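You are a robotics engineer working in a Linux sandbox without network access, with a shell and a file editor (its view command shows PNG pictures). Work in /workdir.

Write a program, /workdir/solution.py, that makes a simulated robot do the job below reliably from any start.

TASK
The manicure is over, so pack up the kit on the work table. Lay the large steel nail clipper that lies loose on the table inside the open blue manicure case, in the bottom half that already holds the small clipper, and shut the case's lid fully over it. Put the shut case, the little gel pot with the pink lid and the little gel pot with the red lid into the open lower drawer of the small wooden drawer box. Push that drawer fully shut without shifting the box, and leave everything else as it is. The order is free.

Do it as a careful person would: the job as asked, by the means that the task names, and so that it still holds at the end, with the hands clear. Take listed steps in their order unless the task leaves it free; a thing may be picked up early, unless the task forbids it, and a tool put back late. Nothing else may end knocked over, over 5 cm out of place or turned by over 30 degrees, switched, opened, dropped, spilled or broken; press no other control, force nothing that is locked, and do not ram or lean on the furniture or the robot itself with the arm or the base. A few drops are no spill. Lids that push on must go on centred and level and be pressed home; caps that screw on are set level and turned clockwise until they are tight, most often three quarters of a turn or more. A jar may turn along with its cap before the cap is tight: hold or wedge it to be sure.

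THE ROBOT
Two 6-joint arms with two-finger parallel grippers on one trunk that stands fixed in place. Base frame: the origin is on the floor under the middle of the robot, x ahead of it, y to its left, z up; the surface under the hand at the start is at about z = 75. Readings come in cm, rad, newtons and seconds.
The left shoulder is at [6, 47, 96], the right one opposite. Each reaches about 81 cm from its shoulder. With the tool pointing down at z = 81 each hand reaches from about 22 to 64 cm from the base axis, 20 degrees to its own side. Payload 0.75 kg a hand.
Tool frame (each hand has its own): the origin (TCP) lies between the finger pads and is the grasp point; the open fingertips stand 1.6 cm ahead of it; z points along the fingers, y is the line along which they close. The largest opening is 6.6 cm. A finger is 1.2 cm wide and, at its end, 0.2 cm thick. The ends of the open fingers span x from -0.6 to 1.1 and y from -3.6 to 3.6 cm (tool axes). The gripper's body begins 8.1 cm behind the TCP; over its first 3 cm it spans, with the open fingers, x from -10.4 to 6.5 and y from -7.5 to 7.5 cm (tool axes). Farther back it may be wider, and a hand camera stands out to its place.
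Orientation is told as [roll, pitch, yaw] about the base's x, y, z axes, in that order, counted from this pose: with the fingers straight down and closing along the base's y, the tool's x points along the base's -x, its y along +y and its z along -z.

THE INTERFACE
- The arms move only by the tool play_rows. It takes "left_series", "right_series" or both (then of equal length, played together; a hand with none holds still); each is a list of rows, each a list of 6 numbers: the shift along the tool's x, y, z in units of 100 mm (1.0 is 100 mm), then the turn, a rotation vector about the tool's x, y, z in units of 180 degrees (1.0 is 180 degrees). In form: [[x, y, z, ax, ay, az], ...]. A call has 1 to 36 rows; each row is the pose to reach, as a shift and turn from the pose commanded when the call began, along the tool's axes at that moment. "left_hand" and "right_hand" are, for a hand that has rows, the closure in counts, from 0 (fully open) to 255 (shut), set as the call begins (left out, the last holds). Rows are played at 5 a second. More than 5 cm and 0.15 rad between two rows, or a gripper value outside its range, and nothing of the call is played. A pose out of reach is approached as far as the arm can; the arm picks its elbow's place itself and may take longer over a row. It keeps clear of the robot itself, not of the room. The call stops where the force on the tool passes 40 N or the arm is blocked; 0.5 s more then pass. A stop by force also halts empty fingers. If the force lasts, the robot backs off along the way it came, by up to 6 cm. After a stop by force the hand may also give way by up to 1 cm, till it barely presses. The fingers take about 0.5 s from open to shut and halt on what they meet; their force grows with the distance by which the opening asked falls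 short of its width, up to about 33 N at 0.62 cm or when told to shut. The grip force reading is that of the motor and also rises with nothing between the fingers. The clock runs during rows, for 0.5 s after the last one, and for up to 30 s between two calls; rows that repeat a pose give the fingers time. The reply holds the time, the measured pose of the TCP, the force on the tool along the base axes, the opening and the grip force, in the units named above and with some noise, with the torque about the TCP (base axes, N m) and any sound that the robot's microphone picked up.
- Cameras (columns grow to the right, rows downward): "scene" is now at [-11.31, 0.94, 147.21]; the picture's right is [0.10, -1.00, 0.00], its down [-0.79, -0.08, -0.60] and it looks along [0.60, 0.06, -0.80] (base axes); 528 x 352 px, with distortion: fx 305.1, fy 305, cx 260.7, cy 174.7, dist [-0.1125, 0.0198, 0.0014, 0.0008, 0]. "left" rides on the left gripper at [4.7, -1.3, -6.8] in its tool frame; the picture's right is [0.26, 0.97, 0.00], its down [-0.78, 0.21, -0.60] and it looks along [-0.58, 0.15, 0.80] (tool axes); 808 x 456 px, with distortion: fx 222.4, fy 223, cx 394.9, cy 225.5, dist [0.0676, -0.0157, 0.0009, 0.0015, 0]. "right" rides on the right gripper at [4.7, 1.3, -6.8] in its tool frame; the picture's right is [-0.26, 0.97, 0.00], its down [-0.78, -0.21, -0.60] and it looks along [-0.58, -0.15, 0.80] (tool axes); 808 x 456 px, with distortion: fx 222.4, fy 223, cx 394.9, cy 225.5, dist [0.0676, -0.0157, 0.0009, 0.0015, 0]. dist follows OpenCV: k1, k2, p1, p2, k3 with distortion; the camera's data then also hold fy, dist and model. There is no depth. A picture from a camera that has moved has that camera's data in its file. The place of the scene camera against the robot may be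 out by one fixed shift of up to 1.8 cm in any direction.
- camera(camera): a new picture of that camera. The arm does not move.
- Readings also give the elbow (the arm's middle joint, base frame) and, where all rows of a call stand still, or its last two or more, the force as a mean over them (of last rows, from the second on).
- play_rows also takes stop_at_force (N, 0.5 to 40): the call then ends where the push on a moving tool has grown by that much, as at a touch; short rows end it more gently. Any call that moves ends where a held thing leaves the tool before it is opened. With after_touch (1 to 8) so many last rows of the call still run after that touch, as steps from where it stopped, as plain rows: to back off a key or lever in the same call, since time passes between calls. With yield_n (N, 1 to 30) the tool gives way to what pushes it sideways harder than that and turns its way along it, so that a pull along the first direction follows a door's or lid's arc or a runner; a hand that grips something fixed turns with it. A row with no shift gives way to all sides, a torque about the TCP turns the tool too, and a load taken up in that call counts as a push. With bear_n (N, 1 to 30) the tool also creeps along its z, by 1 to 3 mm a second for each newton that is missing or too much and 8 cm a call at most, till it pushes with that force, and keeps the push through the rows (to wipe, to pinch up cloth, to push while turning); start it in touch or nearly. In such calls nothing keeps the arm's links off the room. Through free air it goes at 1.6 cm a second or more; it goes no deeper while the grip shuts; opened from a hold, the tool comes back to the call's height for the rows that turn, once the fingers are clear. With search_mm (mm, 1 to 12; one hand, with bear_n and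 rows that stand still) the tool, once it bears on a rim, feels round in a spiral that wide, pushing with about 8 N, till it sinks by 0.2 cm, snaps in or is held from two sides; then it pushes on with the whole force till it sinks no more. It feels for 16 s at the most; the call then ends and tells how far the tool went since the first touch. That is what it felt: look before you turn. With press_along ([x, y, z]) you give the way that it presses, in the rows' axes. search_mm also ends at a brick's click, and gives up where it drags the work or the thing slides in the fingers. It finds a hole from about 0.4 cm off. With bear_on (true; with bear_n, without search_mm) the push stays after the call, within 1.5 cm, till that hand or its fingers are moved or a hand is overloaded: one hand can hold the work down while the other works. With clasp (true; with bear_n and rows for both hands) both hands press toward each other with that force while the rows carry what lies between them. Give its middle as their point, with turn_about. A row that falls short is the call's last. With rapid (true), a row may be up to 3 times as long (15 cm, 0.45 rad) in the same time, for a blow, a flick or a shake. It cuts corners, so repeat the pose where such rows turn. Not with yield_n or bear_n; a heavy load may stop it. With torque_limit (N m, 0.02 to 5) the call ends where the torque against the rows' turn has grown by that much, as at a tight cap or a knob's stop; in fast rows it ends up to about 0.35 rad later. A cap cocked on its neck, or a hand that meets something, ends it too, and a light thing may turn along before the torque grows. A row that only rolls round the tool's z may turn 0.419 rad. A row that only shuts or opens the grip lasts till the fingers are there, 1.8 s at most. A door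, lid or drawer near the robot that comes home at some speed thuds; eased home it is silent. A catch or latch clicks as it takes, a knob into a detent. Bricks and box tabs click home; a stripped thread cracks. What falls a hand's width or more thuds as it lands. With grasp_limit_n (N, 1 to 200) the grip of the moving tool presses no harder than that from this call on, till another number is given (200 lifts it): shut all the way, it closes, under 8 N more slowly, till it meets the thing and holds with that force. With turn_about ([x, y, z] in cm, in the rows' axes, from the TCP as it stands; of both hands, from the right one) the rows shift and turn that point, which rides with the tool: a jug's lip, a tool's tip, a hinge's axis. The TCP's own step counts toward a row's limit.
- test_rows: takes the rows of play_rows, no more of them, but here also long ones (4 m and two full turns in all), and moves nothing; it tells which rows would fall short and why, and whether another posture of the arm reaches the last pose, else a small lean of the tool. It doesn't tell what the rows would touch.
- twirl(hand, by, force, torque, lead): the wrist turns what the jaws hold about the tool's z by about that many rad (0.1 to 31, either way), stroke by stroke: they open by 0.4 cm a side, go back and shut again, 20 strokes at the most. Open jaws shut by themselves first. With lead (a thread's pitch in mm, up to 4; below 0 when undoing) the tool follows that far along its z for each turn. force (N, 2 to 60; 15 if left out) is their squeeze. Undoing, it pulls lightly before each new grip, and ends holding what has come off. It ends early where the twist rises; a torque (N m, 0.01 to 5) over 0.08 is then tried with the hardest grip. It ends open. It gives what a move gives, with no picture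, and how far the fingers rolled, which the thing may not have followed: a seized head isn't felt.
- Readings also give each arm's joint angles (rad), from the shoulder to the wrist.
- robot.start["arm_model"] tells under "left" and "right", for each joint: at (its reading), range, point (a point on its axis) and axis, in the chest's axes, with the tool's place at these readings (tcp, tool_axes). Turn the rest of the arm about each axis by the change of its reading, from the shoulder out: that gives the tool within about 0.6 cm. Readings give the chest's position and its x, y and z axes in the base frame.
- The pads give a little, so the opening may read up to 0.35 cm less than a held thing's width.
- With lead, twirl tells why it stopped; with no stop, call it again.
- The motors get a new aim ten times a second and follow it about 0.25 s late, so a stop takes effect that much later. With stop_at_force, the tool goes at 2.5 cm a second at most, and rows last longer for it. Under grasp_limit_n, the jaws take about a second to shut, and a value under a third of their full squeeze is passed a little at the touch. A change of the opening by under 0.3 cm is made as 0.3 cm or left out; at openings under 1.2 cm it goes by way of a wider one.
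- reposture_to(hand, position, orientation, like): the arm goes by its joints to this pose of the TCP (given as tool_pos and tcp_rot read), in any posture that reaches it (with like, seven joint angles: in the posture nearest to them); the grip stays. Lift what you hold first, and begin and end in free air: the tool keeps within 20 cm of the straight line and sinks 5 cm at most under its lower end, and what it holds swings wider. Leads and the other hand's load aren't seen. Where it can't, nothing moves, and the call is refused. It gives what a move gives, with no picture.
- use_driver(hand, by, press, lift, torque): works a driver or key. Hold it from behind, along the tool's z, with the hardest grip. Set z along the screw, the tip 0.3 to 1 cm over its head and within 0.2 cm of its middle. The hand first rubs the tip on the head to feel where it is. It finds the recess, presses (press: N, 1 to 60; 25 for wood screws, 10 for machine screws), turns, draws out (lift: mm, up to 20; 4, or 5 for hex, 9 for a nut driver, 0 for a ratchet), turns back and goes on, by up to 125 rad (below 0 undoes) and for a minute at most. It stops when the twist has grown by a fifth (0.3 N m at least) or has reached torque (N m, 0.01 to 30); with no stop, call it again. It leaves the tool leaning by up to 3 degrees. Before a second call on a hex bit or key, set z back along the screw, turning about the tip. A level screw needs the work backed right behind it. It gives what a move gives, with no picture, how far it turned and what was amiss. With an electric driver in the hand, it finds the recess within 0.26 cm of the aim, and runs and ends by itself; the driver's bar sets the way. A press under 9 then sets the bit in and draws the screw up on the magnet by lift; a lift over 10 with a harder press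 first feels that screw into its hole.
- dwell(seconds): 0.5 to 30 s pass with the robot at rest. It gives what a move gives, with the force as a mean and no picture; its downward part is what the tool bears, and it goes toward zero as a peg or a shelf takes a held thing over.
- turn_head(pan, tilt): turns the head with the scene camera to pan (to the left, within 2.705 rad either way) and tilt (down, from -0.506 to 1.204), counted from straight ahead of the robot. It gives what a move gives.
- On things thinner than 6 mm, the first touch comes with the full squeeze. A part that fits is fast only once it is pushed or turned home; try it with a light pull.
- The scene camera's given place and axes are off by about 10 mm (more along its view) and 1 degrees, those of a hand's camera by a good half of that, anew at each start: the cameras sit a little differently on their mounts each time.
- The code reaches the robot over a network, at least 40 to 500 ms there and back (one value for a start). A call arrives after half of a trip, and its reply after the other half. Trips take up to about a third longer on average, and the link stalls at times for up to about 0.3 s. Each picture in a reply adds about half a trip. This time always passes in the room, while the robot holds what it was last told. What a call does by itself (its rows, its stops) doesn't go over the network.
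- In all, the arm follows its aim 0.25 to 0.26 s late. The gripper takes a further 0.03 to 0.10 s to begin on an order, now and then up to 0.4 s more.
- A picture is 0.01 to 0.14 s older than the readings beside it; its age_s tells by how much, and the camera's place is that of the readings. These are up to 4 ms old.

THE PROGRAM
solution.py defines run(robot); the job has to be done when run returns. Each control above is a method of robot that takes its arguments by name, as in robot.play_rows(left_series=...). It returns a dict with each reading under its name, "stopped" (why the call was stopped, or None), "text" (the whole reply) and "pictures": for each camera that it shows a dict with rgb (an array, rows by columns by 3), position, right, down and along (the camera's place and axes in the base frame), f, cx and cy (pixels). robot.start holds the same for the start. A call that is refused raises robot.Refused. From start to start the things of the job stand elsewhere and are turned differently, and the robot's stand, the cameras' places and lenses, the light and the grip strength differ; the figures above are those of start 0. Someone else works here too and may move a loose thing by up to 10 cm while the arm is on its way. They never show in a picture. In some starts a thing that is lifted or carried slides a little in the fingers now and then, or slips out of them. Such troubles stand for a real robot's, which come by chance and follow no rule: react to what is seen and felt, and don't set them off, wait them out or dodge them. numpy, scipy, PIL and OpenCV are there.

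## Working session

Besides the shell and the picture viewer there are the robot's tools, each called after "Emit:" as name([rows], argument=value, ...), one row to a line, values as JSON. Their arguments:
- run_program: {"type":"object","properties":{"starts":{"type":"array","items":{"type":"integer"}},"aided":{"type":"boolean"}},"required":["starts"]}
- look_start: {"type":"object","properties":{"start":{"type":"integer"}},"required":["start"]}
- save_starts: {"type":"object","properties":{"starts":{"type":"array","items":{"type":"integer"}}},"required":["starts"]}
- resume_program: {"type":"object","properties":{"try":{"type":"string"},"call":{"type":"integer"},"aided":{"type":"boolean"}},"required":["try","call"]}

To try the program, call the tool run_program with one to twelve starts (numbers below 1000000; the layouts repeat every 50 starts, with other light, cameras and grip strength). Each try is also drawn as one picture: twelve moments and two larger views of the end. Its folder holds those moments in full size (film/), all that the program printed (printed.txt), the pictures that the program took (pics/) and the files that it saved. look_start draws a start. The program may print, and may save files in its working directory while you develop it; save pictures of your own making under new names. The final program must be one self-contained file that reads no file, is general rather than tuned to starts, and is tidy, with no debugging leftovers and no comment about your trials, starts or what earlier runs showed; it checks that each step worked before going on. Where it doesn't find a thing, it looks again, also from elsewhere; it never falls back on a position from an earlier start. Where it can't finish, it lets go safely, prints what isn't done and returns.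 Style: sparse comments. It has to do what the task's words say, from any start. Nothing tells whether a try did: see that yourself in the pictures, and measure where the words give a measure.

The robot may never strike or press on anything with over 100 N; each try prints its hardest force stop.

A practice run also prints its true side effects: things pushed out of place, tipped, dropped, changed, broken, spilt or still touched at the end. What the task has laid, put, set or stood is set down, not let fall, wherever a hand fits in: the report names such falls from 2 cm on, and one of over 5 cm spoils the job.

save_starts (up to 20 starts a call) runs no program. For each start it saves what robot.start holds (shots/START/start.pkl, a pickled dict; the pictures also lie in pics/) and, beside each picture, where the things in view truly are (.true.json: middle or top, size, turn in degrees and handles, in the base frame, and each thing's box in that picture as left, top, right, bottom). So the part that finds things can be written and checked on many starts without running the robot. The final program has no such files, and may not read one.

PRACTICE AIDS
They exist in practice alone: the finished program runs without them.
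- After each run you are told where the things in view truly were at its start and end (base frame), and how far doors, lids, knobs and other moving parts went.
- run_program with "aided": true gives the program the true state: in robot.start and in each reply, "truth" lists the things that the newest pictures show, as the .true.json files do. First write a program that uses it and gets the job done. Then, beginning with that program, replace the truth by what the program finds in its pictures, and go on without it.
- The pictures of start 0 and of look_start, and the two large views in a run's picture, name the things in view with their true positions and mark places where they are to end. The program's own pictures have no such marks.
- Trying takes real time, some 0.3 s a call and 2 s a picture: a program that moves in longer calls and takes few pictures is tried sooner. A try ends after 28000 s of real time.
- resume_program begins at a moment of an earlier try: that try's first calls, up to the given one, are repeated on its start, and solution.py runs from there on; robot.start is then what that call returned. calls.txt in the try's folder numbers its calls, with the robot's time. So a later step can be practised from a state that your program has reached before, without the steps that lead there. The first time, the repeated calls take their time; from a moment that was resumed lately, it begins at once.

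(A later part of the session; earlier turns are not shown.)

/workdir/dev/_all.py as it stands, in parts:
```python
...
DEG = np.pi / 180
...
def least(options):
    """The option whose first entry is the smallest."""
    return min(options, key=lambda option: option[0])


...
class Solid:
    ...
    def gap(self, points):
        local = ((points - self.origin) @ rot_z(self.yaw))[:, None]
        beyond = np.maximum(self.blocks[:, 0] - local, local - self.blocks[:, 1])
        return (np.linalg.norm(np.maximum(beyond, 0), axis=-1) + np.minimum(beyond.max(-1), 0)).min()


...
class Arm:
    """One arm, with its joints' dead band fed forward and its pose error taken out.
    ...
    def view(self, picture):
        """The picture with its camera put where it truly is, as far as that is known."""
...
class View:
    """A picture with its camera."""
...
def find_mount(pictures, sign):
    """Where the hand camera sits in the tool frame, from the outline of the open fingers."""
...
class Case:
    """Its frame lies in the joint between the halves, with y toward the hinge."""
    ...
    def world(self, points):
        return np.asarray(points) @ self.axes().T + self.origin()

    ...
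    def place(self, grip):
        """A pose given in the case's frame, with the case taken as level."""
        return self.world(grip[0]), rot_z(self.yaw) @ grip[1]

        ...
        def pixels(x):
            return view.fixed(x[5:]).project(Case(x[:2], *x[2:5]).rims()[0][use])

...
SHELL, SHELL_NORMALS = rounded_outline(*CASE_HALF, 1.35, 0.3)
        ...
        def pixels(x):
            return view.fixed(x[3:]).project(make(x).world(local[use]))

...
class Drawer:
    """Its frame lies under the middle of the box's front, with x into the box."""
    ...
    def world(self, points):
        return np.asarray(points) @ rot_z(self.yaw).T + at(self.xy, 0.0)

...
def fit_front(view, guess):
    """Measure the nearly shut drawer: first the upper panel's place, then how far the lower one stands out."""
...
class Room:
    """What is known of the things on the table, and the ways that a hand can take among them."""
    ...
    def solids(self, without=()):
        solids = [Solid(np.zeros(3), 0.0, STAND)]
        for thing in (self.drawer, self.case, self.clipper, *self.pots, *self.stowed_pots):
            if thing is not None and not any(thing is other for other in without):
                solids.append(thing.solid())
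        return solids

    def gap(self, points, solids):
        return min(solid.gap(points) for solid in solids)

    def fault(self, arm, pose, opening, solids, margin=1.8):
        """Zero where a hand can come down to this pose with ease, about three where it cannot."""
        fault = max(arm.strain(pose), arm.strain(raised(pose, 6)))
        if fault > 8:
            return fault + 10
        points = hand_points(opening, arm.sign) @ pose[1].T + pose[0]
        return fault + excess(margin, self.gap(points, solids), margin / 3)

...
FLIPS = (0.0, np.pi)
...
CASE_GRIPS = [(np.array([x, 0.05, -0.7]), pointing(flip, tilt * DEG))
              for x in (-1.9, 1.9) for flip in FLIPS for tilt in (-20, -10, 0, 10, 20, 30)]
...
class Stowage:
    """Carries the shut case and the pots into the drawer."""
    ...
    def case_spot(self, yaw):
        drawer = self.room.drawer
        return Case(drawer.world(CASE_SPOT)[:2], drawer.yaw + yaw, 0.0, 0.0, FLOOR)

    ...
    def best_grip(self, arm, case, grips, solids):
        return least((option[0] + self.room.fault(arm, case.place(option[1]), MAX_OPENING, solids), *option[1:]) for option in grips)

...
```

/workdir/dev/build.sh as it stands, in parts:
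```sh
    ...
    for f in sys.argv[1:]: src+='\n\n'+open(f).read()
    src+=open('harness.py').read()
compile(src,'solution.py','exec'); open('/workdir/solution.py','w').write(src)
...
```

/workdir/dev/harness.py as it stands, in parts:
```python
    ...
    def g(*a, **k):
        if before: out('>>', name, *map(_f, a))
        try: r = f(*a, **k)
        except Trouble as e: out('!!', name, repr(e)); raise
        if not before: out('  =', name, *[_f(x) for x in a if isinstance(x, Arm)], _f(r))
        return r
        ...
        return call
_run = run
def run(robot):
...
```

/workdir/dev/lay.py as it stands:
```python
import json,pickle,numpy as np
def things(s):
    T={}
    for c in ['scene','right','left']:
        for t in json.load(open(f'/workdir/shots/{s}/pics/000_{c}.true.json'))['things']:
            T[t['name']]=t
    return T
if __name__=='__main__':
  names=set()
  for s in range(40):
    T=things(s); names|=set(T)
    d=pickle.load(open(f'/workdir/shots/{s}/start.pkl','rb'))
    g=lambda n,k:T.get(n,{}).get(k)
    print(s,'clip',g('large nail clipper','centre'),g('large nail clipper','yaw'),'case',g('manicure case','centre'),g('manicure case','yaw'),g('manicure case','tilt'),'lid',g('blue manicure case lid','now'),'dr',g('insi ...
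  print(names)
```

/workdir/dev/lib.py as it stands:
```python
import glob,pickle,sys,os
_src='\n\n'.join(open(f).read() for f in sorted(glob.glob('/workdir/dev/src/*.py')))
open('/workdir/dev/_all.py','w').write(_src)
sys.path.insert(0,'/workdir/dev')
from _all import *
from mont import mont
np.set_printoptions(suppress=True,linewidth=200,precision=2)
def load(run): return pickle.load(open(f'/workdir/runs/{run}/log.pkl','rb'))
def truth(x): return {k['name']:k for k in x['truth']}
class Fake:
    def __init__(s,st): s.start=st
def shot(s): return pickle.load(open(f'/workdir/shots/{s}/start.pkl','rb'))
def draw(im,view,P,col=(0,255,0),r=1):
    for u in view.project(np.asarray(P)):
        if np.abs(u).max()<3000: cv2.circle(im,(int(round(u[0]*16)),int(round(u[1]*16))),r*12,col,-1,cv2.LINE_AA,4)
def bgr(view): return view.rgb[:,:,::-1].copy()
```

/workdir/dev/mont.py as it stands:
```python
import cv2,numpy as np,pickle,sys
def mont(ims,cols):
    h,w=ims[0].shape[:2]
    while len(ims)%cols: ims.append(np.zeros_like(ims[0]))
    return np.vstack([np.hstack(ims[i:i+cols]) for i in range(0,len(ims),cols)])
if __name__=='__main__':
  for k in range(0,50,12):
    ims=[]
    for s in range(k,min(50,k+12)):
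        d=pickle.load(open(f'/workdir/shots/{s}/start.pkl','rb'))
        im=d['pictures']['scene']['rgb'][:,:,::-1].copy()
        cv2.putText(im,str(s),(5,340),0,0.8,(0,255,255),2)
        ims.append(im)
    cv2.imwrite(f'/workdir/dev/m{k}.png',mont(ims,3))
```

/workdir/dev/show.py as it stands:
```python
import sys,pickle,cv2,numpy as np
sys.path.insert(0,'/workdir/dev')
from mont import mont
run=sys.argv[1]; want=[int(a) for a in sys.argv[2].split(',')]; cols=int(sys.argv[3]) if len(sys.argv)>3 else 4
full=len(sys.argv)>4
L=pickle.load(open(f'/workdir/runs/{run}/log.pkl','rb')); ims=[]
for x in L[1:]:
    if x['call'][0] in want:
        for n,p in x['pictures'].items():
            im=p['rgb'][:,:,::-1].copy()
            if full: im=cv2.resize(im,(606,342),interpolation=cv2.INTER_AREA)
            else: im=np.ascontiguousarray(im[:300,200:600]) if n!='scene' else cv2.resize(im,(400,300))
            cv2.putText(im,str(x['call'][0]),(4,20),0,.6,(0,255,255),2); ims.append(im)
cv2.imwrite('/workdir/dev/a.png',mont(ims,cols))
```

View /workdir/dev/a.png

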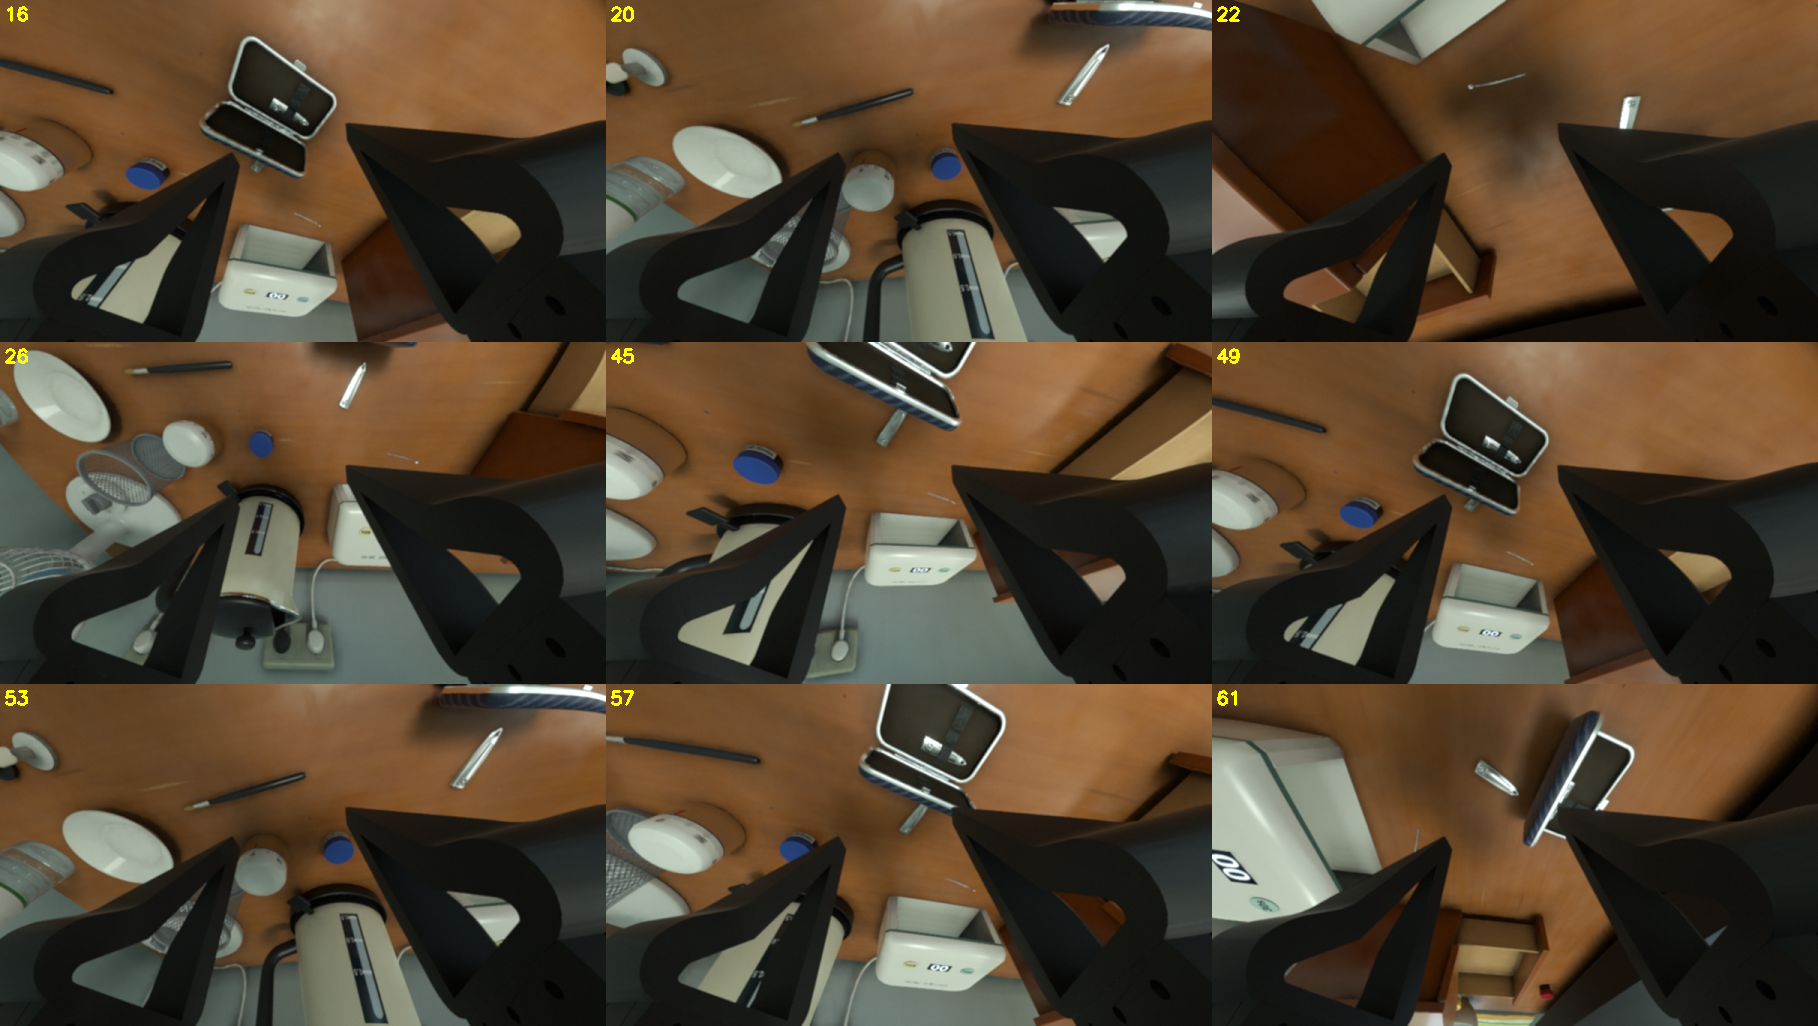

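```bash
cd /workdir/dev; cat t16.py; grep "table_edge" ../runs/014*/out.txt; cat > t21.py <<'E'
from lib import *
room=Room(); L,R=Arm(Fake(shot(0)),'left'),Arm(Fake(shot(0)),'right'); room.drawer=Drawer(np.array([47.,10])); room.edge=17
S=Stowage(room,None,L,R); solids=room.solids()
allg=[least((room.fault(L,S.case_spot(yaw).place(g),6.6,solids),g,yaw) for yaw in FLIPS) for g in CASE_GRIPS]
print([(round(f,1),g[0][0],round(np.degrees(np.arcsin(g[1][0,2])))) for f,g,y in allg])
for y in range(-18,1,2):
    row=[]
    for x in range(23,46,2):
        best=(99,)
        for yaw in np.arange(0,np.pi,np.pi/8):
            sp=Case(np.array([x,y],float),yaw,0,0); gap=room.gap(sp.world(SHELL[::4]),solids[1:]); g0=room.gap(sp.world(SHELL[::4]),solids[:1])
            if gap<3 or g0<1.5: continue
            best=min(best,(S.best_grip(L,sp,allg,solids)[0],))
        row.append(best[0])
    print(y,np.round(row,1))
E
python3 t21.py
```

```text
from lib import *
from lay import things
import time,sys
from multiprocessing import Pool
MISS={46:(23,-20),8:(42,-30),4:(36,-35),44:(67,-54),40:(44,-44),35:(47,-26),24:(49,-39),15:(40,-38)}
def one(s):
    T=things(s); j=Job(Fake(shot(s))); r=j.room; d=T['inside of the drawer box lower drawer']['top']; t=time.time()
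    r.drawer=Drawer(np.array([d[0]+7.2,d[1]])); r.edge=max(d[0]-25,22)
    c=r.case=Case(np.array(T['manicure case']['centre'][:2]),T['manicure case']['yaw']*DEG)
    k=T.get('large nail clipper'); k=r.clipper=Clipper(np.array(k['centre'][:2]),k['yaw']*DEG) if k else Clipper(np.array([40.,-35]))
    r.pots=[Pot(np.array(d[:2])+o) for o in ([-17.8,20],[-7.8,22])]
    o=f'{s:2d} look {r.overlook(j.right,c.xy,c.yaw)[0]:.1f} {r.overlook(j.right,k.xy)[0]:.1f} awk {j.kit.awkwardness(c,k):.1f}'
    g=j.kit.better_place(c,k)
    if g: f,lean,R=j.kit.plan_drag(c,g); o+=f' drag {(g.xy-c.xy).round().astype(int)} f{f:.1f} l{lean/DEG:.0f} t{tilt_of(R)/DEG:.0f} awk {j.kit.awkwardness(g,k):.1f}'; c=g
    r.clipper=None; c=r.case=replace(c,lid=0.,rock=0.); G=j.stowage.stowing_grips()
    f=j.stowage.best_grip(j.left,c,G,r.solids(without=(c,)))[0]; o+=f' | stow {least(G)[0]:.1f} direct {min(f,9):.1f}'
    if f>least(G)[0]+1.5: f,g,sp=j.stowage.plan_handover(c,G); o+=f' over {f:.1f} {sp.xy.astype(int)} {sp.yaw/DEG:.0f} t{tilt_of(g[1])/DEG:.0f}'
    r.case=j.stowage.case_spot(0)
    for p in list(r.pots):
        f,tl,y0,pl,y1=j.stowage.plan_pot(p); o+=f' | {r.overlook(j.left,p.xy)[0]:.1f} pot {f:.1f} t{tl/DEG:.0f} {y0/DEG:.0f}>{y1/DEG:.0f}'; r.pots.remove(p); r.stowed_pots.append(j.stowage.pot_spot(pl))
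    return o+f' {time.time()-t:.0f}s'
if __name__=='__main__':
    print('\n'.join(Pool(4).map(one,[int(a) for a in sys.argv[1:]] or range(50))))
../runs/014_start13/out.txt:  = table_edge 23.50
../runs/014_start2/out.txt:  = table_edge 25.00
../runs/014_start3/out.txt:  = table_edge 25.00
../runs/014_start44/out.txt:  = table_edge 31.50
[(np.float64(1.1), np.float64(-1.9), -20), (np.float64(2.8), np.float64(-1.9), -10), (np.float64(5.2), np.float64(-1.9), 0), (np.float64(4.2), np.float64(-1.9), 10), (np.float64(0.9), np.float64(-1.9), 20), (np.float64(2.4), np.float64(-1.9), 30), (np.float64(2.5), np.float64(-1.9), 20), (np.float64(0.7), np.float64(-1.9), 10), (np.float64(0.4), np.float64(-1.9), 0), (np.float64(2.4), np.float64(-1.9), -10), (np.float64(2.9), np.float64(-1.9), -20), (np.float64(3.3), np.float64(-1.9), -30), (np.float64(2.5), np.float64(1.9), -20), (np.float64(0.9), np.float64(1.9), -10), (np.float64(0.6), np.float64(1.9), 0), (np.float64(2.4), np.float64(1.9), 10), (np.float64(2.9), np.float64(1.9), 20), (np.float64(3.3), np.float64(1.9), 30), (np.float64(1.0), np.float64(1.9), 20), (np.float64(2.8), np.float64(1.9), 10), (np.float64(5.2), np.float64(1.9), 0), (np.float64(4.2), np.float64(1.9), -10), (np.float64(1.0), np.float64(1.9), -20), (np.float64(2.4), np.float64(1.9), -30)]
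-18 [99.   4.3  4.6  3.5  3.5  4.   4.5  5.2  5.8  6.5  7.2  7.9]
-16 [99.   3.   4.   2.4  2.9  2.7  3.3  4.4  5.   5.2  6.2  6.9]
-14 [99.   2.4  2.8  1.9  1.9  2.5  3.3  3.1  3.7  4.9  5.3  6.4]
-12 [99.   1.7  1.9  1.   1.2  3.1  2.9  2.8  3.3  4.8  5.   6. ]
-10 [99.   1.7  1.5  2.9  1.7  3.6  5.9  5.2  5.1  5.1  5.3  6.4]
-8 [99.   1.7  2.3  3.6 99.  99.  99.  99.  99.  99.  99.  99. ]
-6 [99.   2.7  2.6 99.  99.  99.  99.  99.  99.  99.  99.  99. ]
-4 [99.   2.7  3.1 99.  99.  99.  99.  99.  99.  99.  99.  99. ]
-2 [99.   2.6  2.8 99.  99.  99.  99.  99.  99.  99.  99.  99. ]
0 [99.   2.6  2.8 99.  99.  99.  99.  99.  99.  99.  99.  99. ]
```

```bash
cd /workdir/dev; cat > views.py <<'E'
"""Re-create the views of a run: the harness stores them."""
from lib import *
E
python3 - <<'P'
s=open('harness.py').read()
if '_look' not in s:
    s=s.replace("_run = run","""_look = Arm.look
def _look2(s):
    v = _look(s); d = {k: x for k, x in v.__dict__.items() if k not in ('rgb', 'smooth')}; s.robot.log[-1]['view'] = d; return v
Arm.look = _look2
_run = run""")
    open('harness.py','w').write(s)
s=open('lib.py').read()
if 'def getview' not in s:
    open('lib.py','a').write('''
def getview(L,n):
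    x=[x for x in L[1:] if x['call'][0]==n][0]; v=View(next(iter(x['pictures'].values()))); v.__dict__.update(x.get('view',{})); return v
''')
P
grep "find_mount\|sight_drawer\|sight_pot\|touch_down" ../runs/014_start2/out.txt | cut -c1-120 | (head -2; tail -2); python3 show.py 014_start2 156,167,179 3 full; grep camera ../runs/014_start2/out.txt | tail -4
```

```text
  = find_mount (([ 4.64 -2.   -7.09], R[-143.7   -0.6 -104.7]), 1.00)
  = find_mount (([ 6.16  1.38 -7.49], R[-143.6    0.1  -75.3]), 0.98)
145 camera left
154 camera left
167 camera left
179 camera left
```

```bash
cd /workdir/dev; grep "L\[" ../runs/014_start2/out.txt | tail -1; grep fit_drawer ../runs/014_start2/out.txt | tail -1;  cat > t22.py <<'E'
from lib import *
L=load('014_start2'); arm=Arm(Fake(L[0]),'left'); G=lambda n:[x for x in L[1:] if x['call'][0]==n][0]
arm.mount=find_mount([G(3)['pictures']['left']],-1)[0]; arm.error=np.array([float(a) for a in sys.argv[1:4]])/[57.3,57.3,1]; arm.error_spread=np.array([.025,.025,.4]); ims=[]
d=Drawer(np.array([float(sys.argv[4]),float(sys.argv[5])]),float(sys.argv[6])*DEG)
import _all; A=_all.align; last=[]
def spy(pixels,x,*a):
    r=A(pixels,x,*a); last.append((pixels(r[0]),a[2]+a[4][:,None]*a[3],r[0])); return r
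_all.align=spy
for n in (145,154,167,179):
    arm.reply=G(n)['state']; v=arm.view(G(n)['pictures']['left']); last.clear(); f=fit_front(v,d); print(n,f,truth(G(n))['drawer box lower drawer']['now'],last[4][2],last[7][2])
    im=np.clip(cv2.resize(bgr(v),None,fx=1.5,fy=1.5)*1.4,0,255).astype(np.uint8)
    for u in last[4][0]: cv2.circle(im,tuple((u*1.5).round().astype(int)),1,(0,255,0),-1)
    for u in last[4][1]: cv2.circle(im,tuple((u*1.5).round().astype(int)),1,(255,128,0),-1)
    ims.append(im[:420,150:1050])
cv2.imwrite('a.png',mont(ims,2))
E
```

```text
  = count_pots L[-1.67  0.37  0.44] 2
  = fit_drawer (Drawer([51.61 18.97] yaw -6.0 out 14.08 s 0.71), [-0.01 -0.02  0.03])
```

```bash
cd /workdir/dev; python3 t22.py -1.67 .37 .44 51.61 18.97 -6
```

```text
145 Drawer(xy=array([51.12, 18.97]), yaw=np.float64(-0.11385744116103912), out=np.float64(2.087263276198807), score=np.float64(0.7242715442389772)) 2.03 [51.06 19.17 -0.13  0.2  -0.03  0.01 -0.19] [51.12 18.97 -0.11  2.09 -0.04  0.   -0.25]
154 Drawer(xy=array([51.13, 19.17]), yaw=np.float64(-0.12560413841068313), out=np.float64(0.1123841572522323), score=np.float64(0.6840446427860091)) 0.0 [51.13 19.17 -0.13  0.11 -0.03  0.   -0.23] [51.37 19.19 -0.15  0.93 -0.01  0.02  0.14]
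167 Drawer(xy=array([51.28, 19.12]), yaw=np.float64(-0.12158132225027263), out=np.float64(0.22770266877703124), score=np.float64(0.6199615948966571)) 0.0 [51.28 19.12 -0.12  0.23 -0.02  0.01 -0.15] [51.54 19.14 -0.14  0.93 -0.01  0.02  0.14]
179 Drawer(xy=array([51.56, 18.85]), yaw=np.float64(-0.11079946546761596), out=np.float64(0.011951758806942648), score=np.float64(0.7067512510151699)) 0.0 [51.56 18.85 -0.11  0.01 -0.04  0.   -0.25] [51.47 19.19 -0.13  0.93 -0.02  0.01 -0.18]
```

View /workdir/dev/a.png

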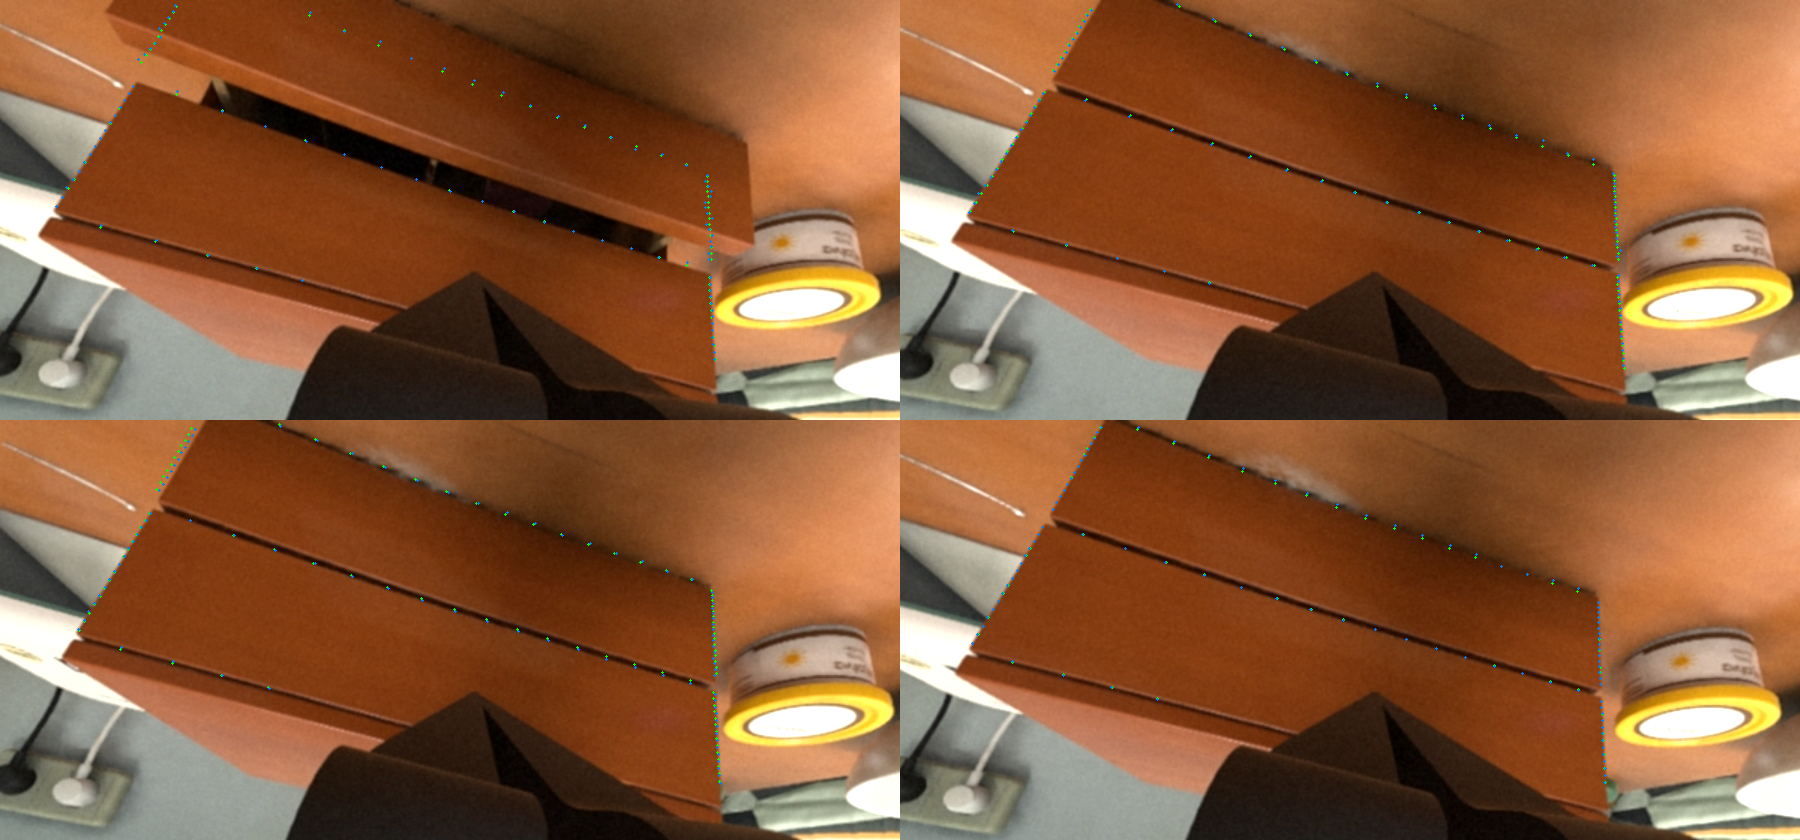

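```bash
cd /workdir/dev; ls; wc -l src/*.py; cat src/10_base.py src/20_arm.py
```

```text
_all.py
a.png
base0.py
build.sh
ed.py
err.pkl
harness.py
lay.py
lib.py
m0.png
m12.png
m24.png
m36.png
m48.png
mont.py
rep.py
show.py
src
t1.py
t10.py
t11.py
t12.py
t13.py
t14.py
t15.py
t16.py
t17.py
t18.py
t19.py
t2.py
t20.py
t21.py
t22.py
t3.py
t4.py
t5.py
t6.py
t7.py
t8.py
t9.py
views.py
vis0.py
x1.py
x2.py
x3.py
x4.py
  117 src/10_base.py
  224 src/20_arm.py
  172 src/30_view.py
  186 src/40_case.py
  103 src/50_small.py
  227 src/55_drawer.py
   85 src/60_room.py
  149 src/70_search.py
  182 src/80_kit.py
  193 src/85_stow.py
   69 src/88_shut.py
   70 src/90_job.py
 1777 total
"""Pack the manicure kit into the drawer box. Lengths are in cm, angles in rad."""
import copy
from dataclasses import dataclass, replace
from functools import lru_cache

import cv2
import numpy as np
from scipy.ndimage import map_coordinates
from scipy.optimize import least_squares
from scipy.spatial.transform import Rotation

TABLE = 75.0
UP = np.array([0.0, 0.0, 1.0])
DEG = np.pi / 180

# The robot
DOWN = np.diag([-1.0, 1.0, -1.0])
FLANGE = np.array([[0.0, 0.0, 1.0], [0.0, 1.0, 0.0], [-1.0, 0.0, 0.0]])
UPPER_ARM, FOREARM, HAND, ELBOW_BEND = np.hypot(30, 6), 30.0, 20.0, np.arctan2(6, 30)
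MAX_OPENING = 6.6
TIP = np.array([0.47, 0.0, 1.6])
FINGER_OUTLINE = np.array([[1.245, 4.0, 0.2], [0.964, 3.324, 1.615], [-0.022, 3.293, 1.551], [-1.032, 3.556, -1.4]])
STAND = np.array([[[-50, -75, 70], [18.6, 75, 83.5]], [[-4, 38, 70], [15, 56, 97]], [[-4, -56, 70], [15, -38, 97]]])


class Trouble(Exception):
    """A step did not work out."""


class Lost(Trouble):
    """Another attempt would not help."""


class Stopped(Trouble):
    """The robot broke off a move."""


def rot_x(a):
    c, s = np.cos(a), np.sin(a)
    return np.array([[1, 0, 0], [0, c, -s], [0, s, c]])


def rot_y(a):
    c, s = np.cos(a), np.sin(a)
    return np.array([[c, 0, s], [0, 1, 0], [-s, 0, c]])


def rot_z(a):
    c, s = np.cos(a), np.sin(a)
    return np.array([[c, -s, 0], [s, c, 0], [0, 0, 1]])


def rot_vec(w):
    return Rotation.from_rotvec(w).as_matrix()


def vec_of(R):
    return Rotation.from_matrix(R).as_rotvec()


def wrap(a, period=2 * np.pi):
    return (a + period / 2) % period - period / 2


def unit(v):
    return v / np.maximum(np.linalg.norm(v, axis=-1, keepdims=True), 1e-9)


def at(xy, z):
    return np.array([xy[0], xy[1], z])


def heading(a):
    return np.array([np.cos(a), np.sin(a), 0.0])


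def pointing(yaw, tilt=0.0, lean=0.0):
    """Tool axes with the fingers down, swung by tilt toward the direction yaw and by lean to its left."""
    return rot_z(yaw) @ rot_x(lean) @ rot_y(-tilt) @ DOWN


def raised(pose, dz):
    return pose[0] + dz * UP, pose[1]


def excess(value, limit, scale):
    return max(0.0, value - limit) / scale


def least(options):
    """The option whose first entry is the smallest."""
    return min(options, key=lambda option: option[0])


def grid(*axes):
    return np.array(np.meshgrid(*axes, indexing="ij"), float).reshape(len(axes), -1).T


@dataclass(eq=False)
class Solid:
    """Blocks, each given by its low and high corner, in a level frame of their own."""
    origin: np.ndarray
    yaw: float
    blocks: np.ndarray

    def gap(self, points):
        local = ((points - self.origin) @ rot_z(self.yaw))[:, None]
        beyond = np.maximum(self.blocks[:, 0] - local, local - self.blocks[:, 1])
        return (np.linalg.norm(np.maximum(beyond, 0), axis=-1) + np.minimum(beyond.max(-1), 0)).min()


def behind_blocks(points, eye, blocks):
    """Which points the blocks hide from eye."""
    start = points[..., None, :]
    way = eye - start + 1e-9
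    near, far = np.sort([(blocks[:, 0] + 0.04 - start) / way, (blocks[:, 1] - 0.04 - start) / way], axis=0)
    return (np.maximum(near.max(-1), 0) < np.minimum(far.min(-1), 1)).any(-1)
@lru_cache(64)
def hand_points(opening, sign):
    """Points on the fingers, rail, cameras and wrist, from the fingertips along the tool's axes."""
    fingers = [[x, side * (opening / 2 + 0.2 + 0.36 * back), 1.6 - back] for back in np.arange(0, 9.7, 1.2)
               for x in (max(-0.34 * back, -2), min(0.96 + 0.2 * back, 2)) for side in (1, -1)]
    rail = grid([-2, 2], np.linspace(-7.5, 7.5, 7), [-8.1, -11])
    box = grid([-10.6, -9, -7.5, -6, -4], [-2.1, 2.1], [-8.1, -10.5, -13])
    camera = grid([3.5, 5, 6.5], sign * 1.3 + np.array([-2, 2]), [-6.2, -8.5, -11])
    wrist = grid([-3, 3], [-3.5, 3.5], [-15, -19])
    return np.vstack([fingers, rail, box, camera, wrist]) - TIP


@dataclass(eq=False)
class Load:
    """What a hand holds: the hand's pose in the thing's frame, the thing's shape and where it came from."""
    grip: tuple
    blocks: np.ndarray
    width: float
    origin: tuple

    def points(self):
        corners = grid(*(np.linspace(a, b, 2 + int((b - a) / 2)) for a, b in self.blocks[0].T))
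        return (corners - self.grip[0]) @ self.grip[1]


class Arm:
    """One arm, with its joints' dead band fed forward and its pose error taken out.

    A pose is the true place of the fingertips and the tool's axes.
    """

    def __init__(self, robot, side):
        self.robot, self.side = robot, side
        self.sign = 1 if side == "right" else -1
        self.shoulder = np.array([6.0, -47.0 * self.sign, 96.0])
        self.reply = robot.start
        self.command = self.read_tcp()
        self.band = np.array([[-4, -3, -10, -2, -5, -5], [4, 36, 11, 2, 8, 4]]) / 1000
        self.error = np.array([0.0, 0.0, -0.2])
        self.error_spread = np.array([0.05, 0.05, 0.5])
        self.mount, self.load = None, None

    def forward(self, q):
        base = rot_z(self.sign * q[0])
        fore = base @ rot_y(q[1] + q[2] - np.pi / 2)
        wrist = self.shoulder + base @ rot_y(q[1] + ELBOW_BEND) @ UP * UPPER_ARM + fore[:, 0] * FOREARM
        R = fore @ rot_x(self.sign * q[3]) @ rot_y(q[4]) @ rot_x(self.sign * q[5]) @ FLANGE
        return wrist + R[:, 2] * HAND, R

    def inverse(self, p, R):
        w = p - R[:, 2] * HAND - self.shoulder
        d = min(max(np.linalg.norm(w), 5), UPPER_ARM + FOREARM - 0.05)
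        lift = np.arccos((UPPER_ARM ** 2 + d * d - FOREARM ** 2) / (2 * UPPER_ARM * d))
        elbow = np.pi + ELBOW_BEND - np.arccos((UPPER_ARM ** 2 + FOREARM ** 2 - d * d) / (2 * UPPER_ARM * FOREARM))
        turn, pitch = np.arctan2(w[1], w[0]), np.arctan2(np.hypot(w[0], w[1]), w[2]) - lift - ELBOW_BEND
        M = (rot_z(turn) @ rot_y(pitch + elbow - np.pi / 2)).T @ R @ FLANGE.T
        return np.array([self.sign * turn, pitch, elbow, self.sign * np.arctan2(M[1, 0], -M[2, 0]),
                         np.arccos(min(max(M[0, 0], -1), 1)), self.sign * np.arctan2(M[0, 1], M[0, 2])])

    def strain(self, pose):
        """Zero for an easy pose, about three at the limits of reach and joints."""
        tip, R = pose
        p = tip - R @ TIP
        q, reach = self.inverse(p, R), np.linalg.norm(p - R[:, 2] * HAND - self.shoulder)
        return (excess(reach, 56, 1.4) + excess(q[2], 2.85, 0.08) + excess(abs(q[3]), 0.9, 0.3) + excess(0.65, q[4], 0.1)
                + excess(q[4], 1.95, 0.08) + excess(abs(q[5]), 2.7, 0.1))

    def bearing(self, p):
        return np.arctan2(p[1] - self.shoulder[1], p[0] - self.shoulder[0])

    def read_tcp(self):
        angles = self.reply[self.side + "_tcp_rot"]
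        return np.array(self.reply[self.side + "_tool_pos"]), Rotation.from_euler("xyz", angles).as_matrix() @ DOWN

    def lean(self, p):
        return rot_vec(rot_z(self.bearing(p)) @ at(self.error, 0.0))

    def pose(self):
        p, R = self.read_tcp()
        R = self.lean(p) @ R
        return p + self.error[2] * UP + R @ TIP, R

    def joints_for(self, pose):
        tip, R = pose
        return self.inverse(tip - R @ TIP - self.error[2] * UP, self.lean(tip).T @ R)

    def opening(self):
        return self.reply[self.side + "_opening"]

    def holds(self):
        return self.load is not None and self.opening() > 0.5 * self.load.width

    def play(self, tcps, opening=None):
        """Play commanded poses of the TCP. Gives what the replies said."""
        options, said = {}, ""
        if opening is not None:
            options[self.side + "_hand"] = int(round(255 * np.clip(1 - opening / MAX_OPENING, 0, 1)))
        for first in range(0, len(tcps), 36):
            p0, R0 = self.command
            part = tcps[first:first + 36]
            rows = [[*map(float, R0.T @ (p - p0) / 10), *map(float, vec_of(R0.T @ R) / np.pi)] for p, R in part]
            try:
                self.reply = self.robot.play_rows(**{self.side + "_series": rows}, **options)
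            except self.robot.Refused as refusal:
                raise Trouble(f"a move was refused: {refusal}") from refusal
            said += self.reply["text"]
            self.command = part[-1]
            if self.reply["stopped"] or "commanded pose is now the measured" in self.reply["text"]:
                self.command = self.read_tcp()
            if self.reply["stopped"]:
                raise Stopped(f"the {self.side} arm was stopped: {self.reply['stopped']}")
            if self.load is not None and not self.holds():
                raise Trouble(f"the {self.side} hand lost its load")
        return said

    def line(self, start, goal, step):
        """Joint angles along a straight line of the TCP."""
        (p0, R0), (p1, R1) = self.forward(start), self.forward(goal)
        n = int(np.ceil(max(np.linalg.norm(p1 - p0) / step, np.abs(goal - start)[3:].max() / 0.12, 1)))
        swing = np.cross(R0[:, 2], R1[:, 2])
        swing = unit(swing) * np.arctan2(np.linalg.norm(swing), R0[:, 2] @ R1[:, 2])
        path = []
        for t in np.arange(1, n + 1) / n:
            path.append(self.inverse(p0 + t * (p1 - p0), rot_vec(t * swing) @ R0))
            path[-1][5] = start[5] + t * (goal[5] - start[5])
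        return path

    def follow(self, poses, step=3.0, opening=None, free=True):
        """Move through poses and ease in at the last. Free moves also refresh the dead band."""
        path = [self.inverse(*self.read_tcp())]
        for pose in poses:
            path += self.line(path[-1], self.joints_for(pose), step)
        if np.abs(path[-1] - path[-2]).max() > 0.03:
            path[-1:] = [path[-2] + share * (path[-1] - path[-2]) for share in (0.6, 0.9, 1.0)]
        low, high = self.band
        lag = np.clip(wrap(path[0] - self.inverse(*self.command)), low, high)
        run, tcps, (p0, R0) = np.zeros(6), [], self.command
        for before, q in zip(path, path[1:]):
            d = q - before
            run = np.where(run * d > 0, run + d, np.where(np.abs(d) > 1e-4, d, run))
            lag = lag + np.clip(np.abs(run) / 0.0015, 0, 1) * (np.where(run > 0, low, high) - lag)
            p, R = self.forward(q - lag)
            w = vec_of(R0.T @ R)
            n = int(np.ceil(max(np.linalg.norm(p - p0) / 4.9, np.linalg.norm(w) / 0.147, 1e-9)))
            tcps += [(p0 + (p - p0) * k / n, R0 @ rot_vec(w * k / n)) for k in range(1, n + 1)]
            p0, R0 = p, R
        said = self.play(tcps, opening)
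        seen = wrap(self.inverse(*self.read_tcp()) - self.inverse(*self.command))
        if free and np.abs(seen).max() < 0.09:
            gain = np.clip(np.abs(run) / 0.004, 0, 0.75)
            self.band = self.band + gain * np.array([run > 0, run < 0]) * (seen - self.band)
        return said

    def move(self, pose, **options):
        return self.follow([pose], **options)

    def nudge(self, shift):
        """Carry the command a little further in the way that the joints already run."""
        self.play([(self.command[0] + shift, self.command[1])])

    def miss(self, pose):
        """How far the fingertips are off the pose: lengthwise, in the way they close, and in height."""
        off = self.pose()[0] - pose[0]
        across = unit(at(pose[1][:, 1], 0.0))
        return np.abs([off @ np.cross(across, UP), off @ across, off[2]])

    def settle(self, pose, within=(0.25, 0.2, 0.5), step=1.5):
        for _ in range(6):
            if (self.miss(pose) < within).all():
                return
            self.move(pose, step=step)
        if self.miss(pose).max() > 1.5:
            raise Trouble(f"the {self.side} hand does not get to its place")

    def touch_down(self, pose, beyond=1.3):
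        """Lower the hand till it no longer follows. Gives how far above the pose it came to rest."""
        self.move(raised(pose, 1.0), step=0.8, free=False)
        for dz in np.arange(0.6, -beyond, -0.35):
            before = self.pose()[0][2]
            self.move(raised(pose, dz), step=0.4, free=False)
            height = self.pose()[0][2]
            if height - pose[0][2] - dz > 0.3 and before - height < 0.16:
                break
        return self.pose()[0][2] - pose[0][2]

    def grip(self, opening):
        self.play([self.command] * 4, opening)
        return self.opening()

    def reposture(self, pose):
        """Go by the joints, which also makes the commanded pose known exactly."""
        tip, R = pose
        p, angles = tip - R @ TIP, Rotation.from_matrix(R @ DOWN).as_euler("xyz")
        self.reply = self.robot.reposture_to(hand=self.side, position=p.tolist(), orientation=angles.tolist(),
                                             like=np.insert(self.inverse(p, R), 2, 0).tolist())
        self.command = self.read_tcp() if self.reply["stopped"] else (p, R)

    def picture(self):
        return self.robot.camera(camera=self.side)["pictures"][self.side]

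    def view(self, picture):
        """The picture with its camera put where it truly is, as far as that is known."""
        view = View(picture)
        place, axes = nominal_mount(self.sign)
        R = view.R @ axes.T
        p = view.t - R @ place
        view.tcp, view.tool = p + self.error[2] * UP, self.lean(p) @ R
        view.t, view.R = view.tcp + view.tool @ self.mount[0], view.tool @ self.mount[1]
        view.spread, view.opening = self.error_spread, self.opening()
        if self.load is not None:
            tip, axes = self.load.grip
            view.load = TIP - tip @ axes, axes.T, self.load.blocks + np.array([[-0.3], [0.3]])
        return view

    def look(self):
        return self.view(self.picture())

    def learn(self, view, fix):
        """Take over the lean and height that a fitted model gave for this view."""
        self.error = self.error + at(rot_z(-self.bearing(view.tcp)) @ at(fix, 0.0), fix[2])
        self.error_spread = np.array([0.012, 0.012, 0.2])

    def doubt(self):
        self.error_spread = np.maximum(self.error_spread, [0.025, 0.025, 0.4])
```

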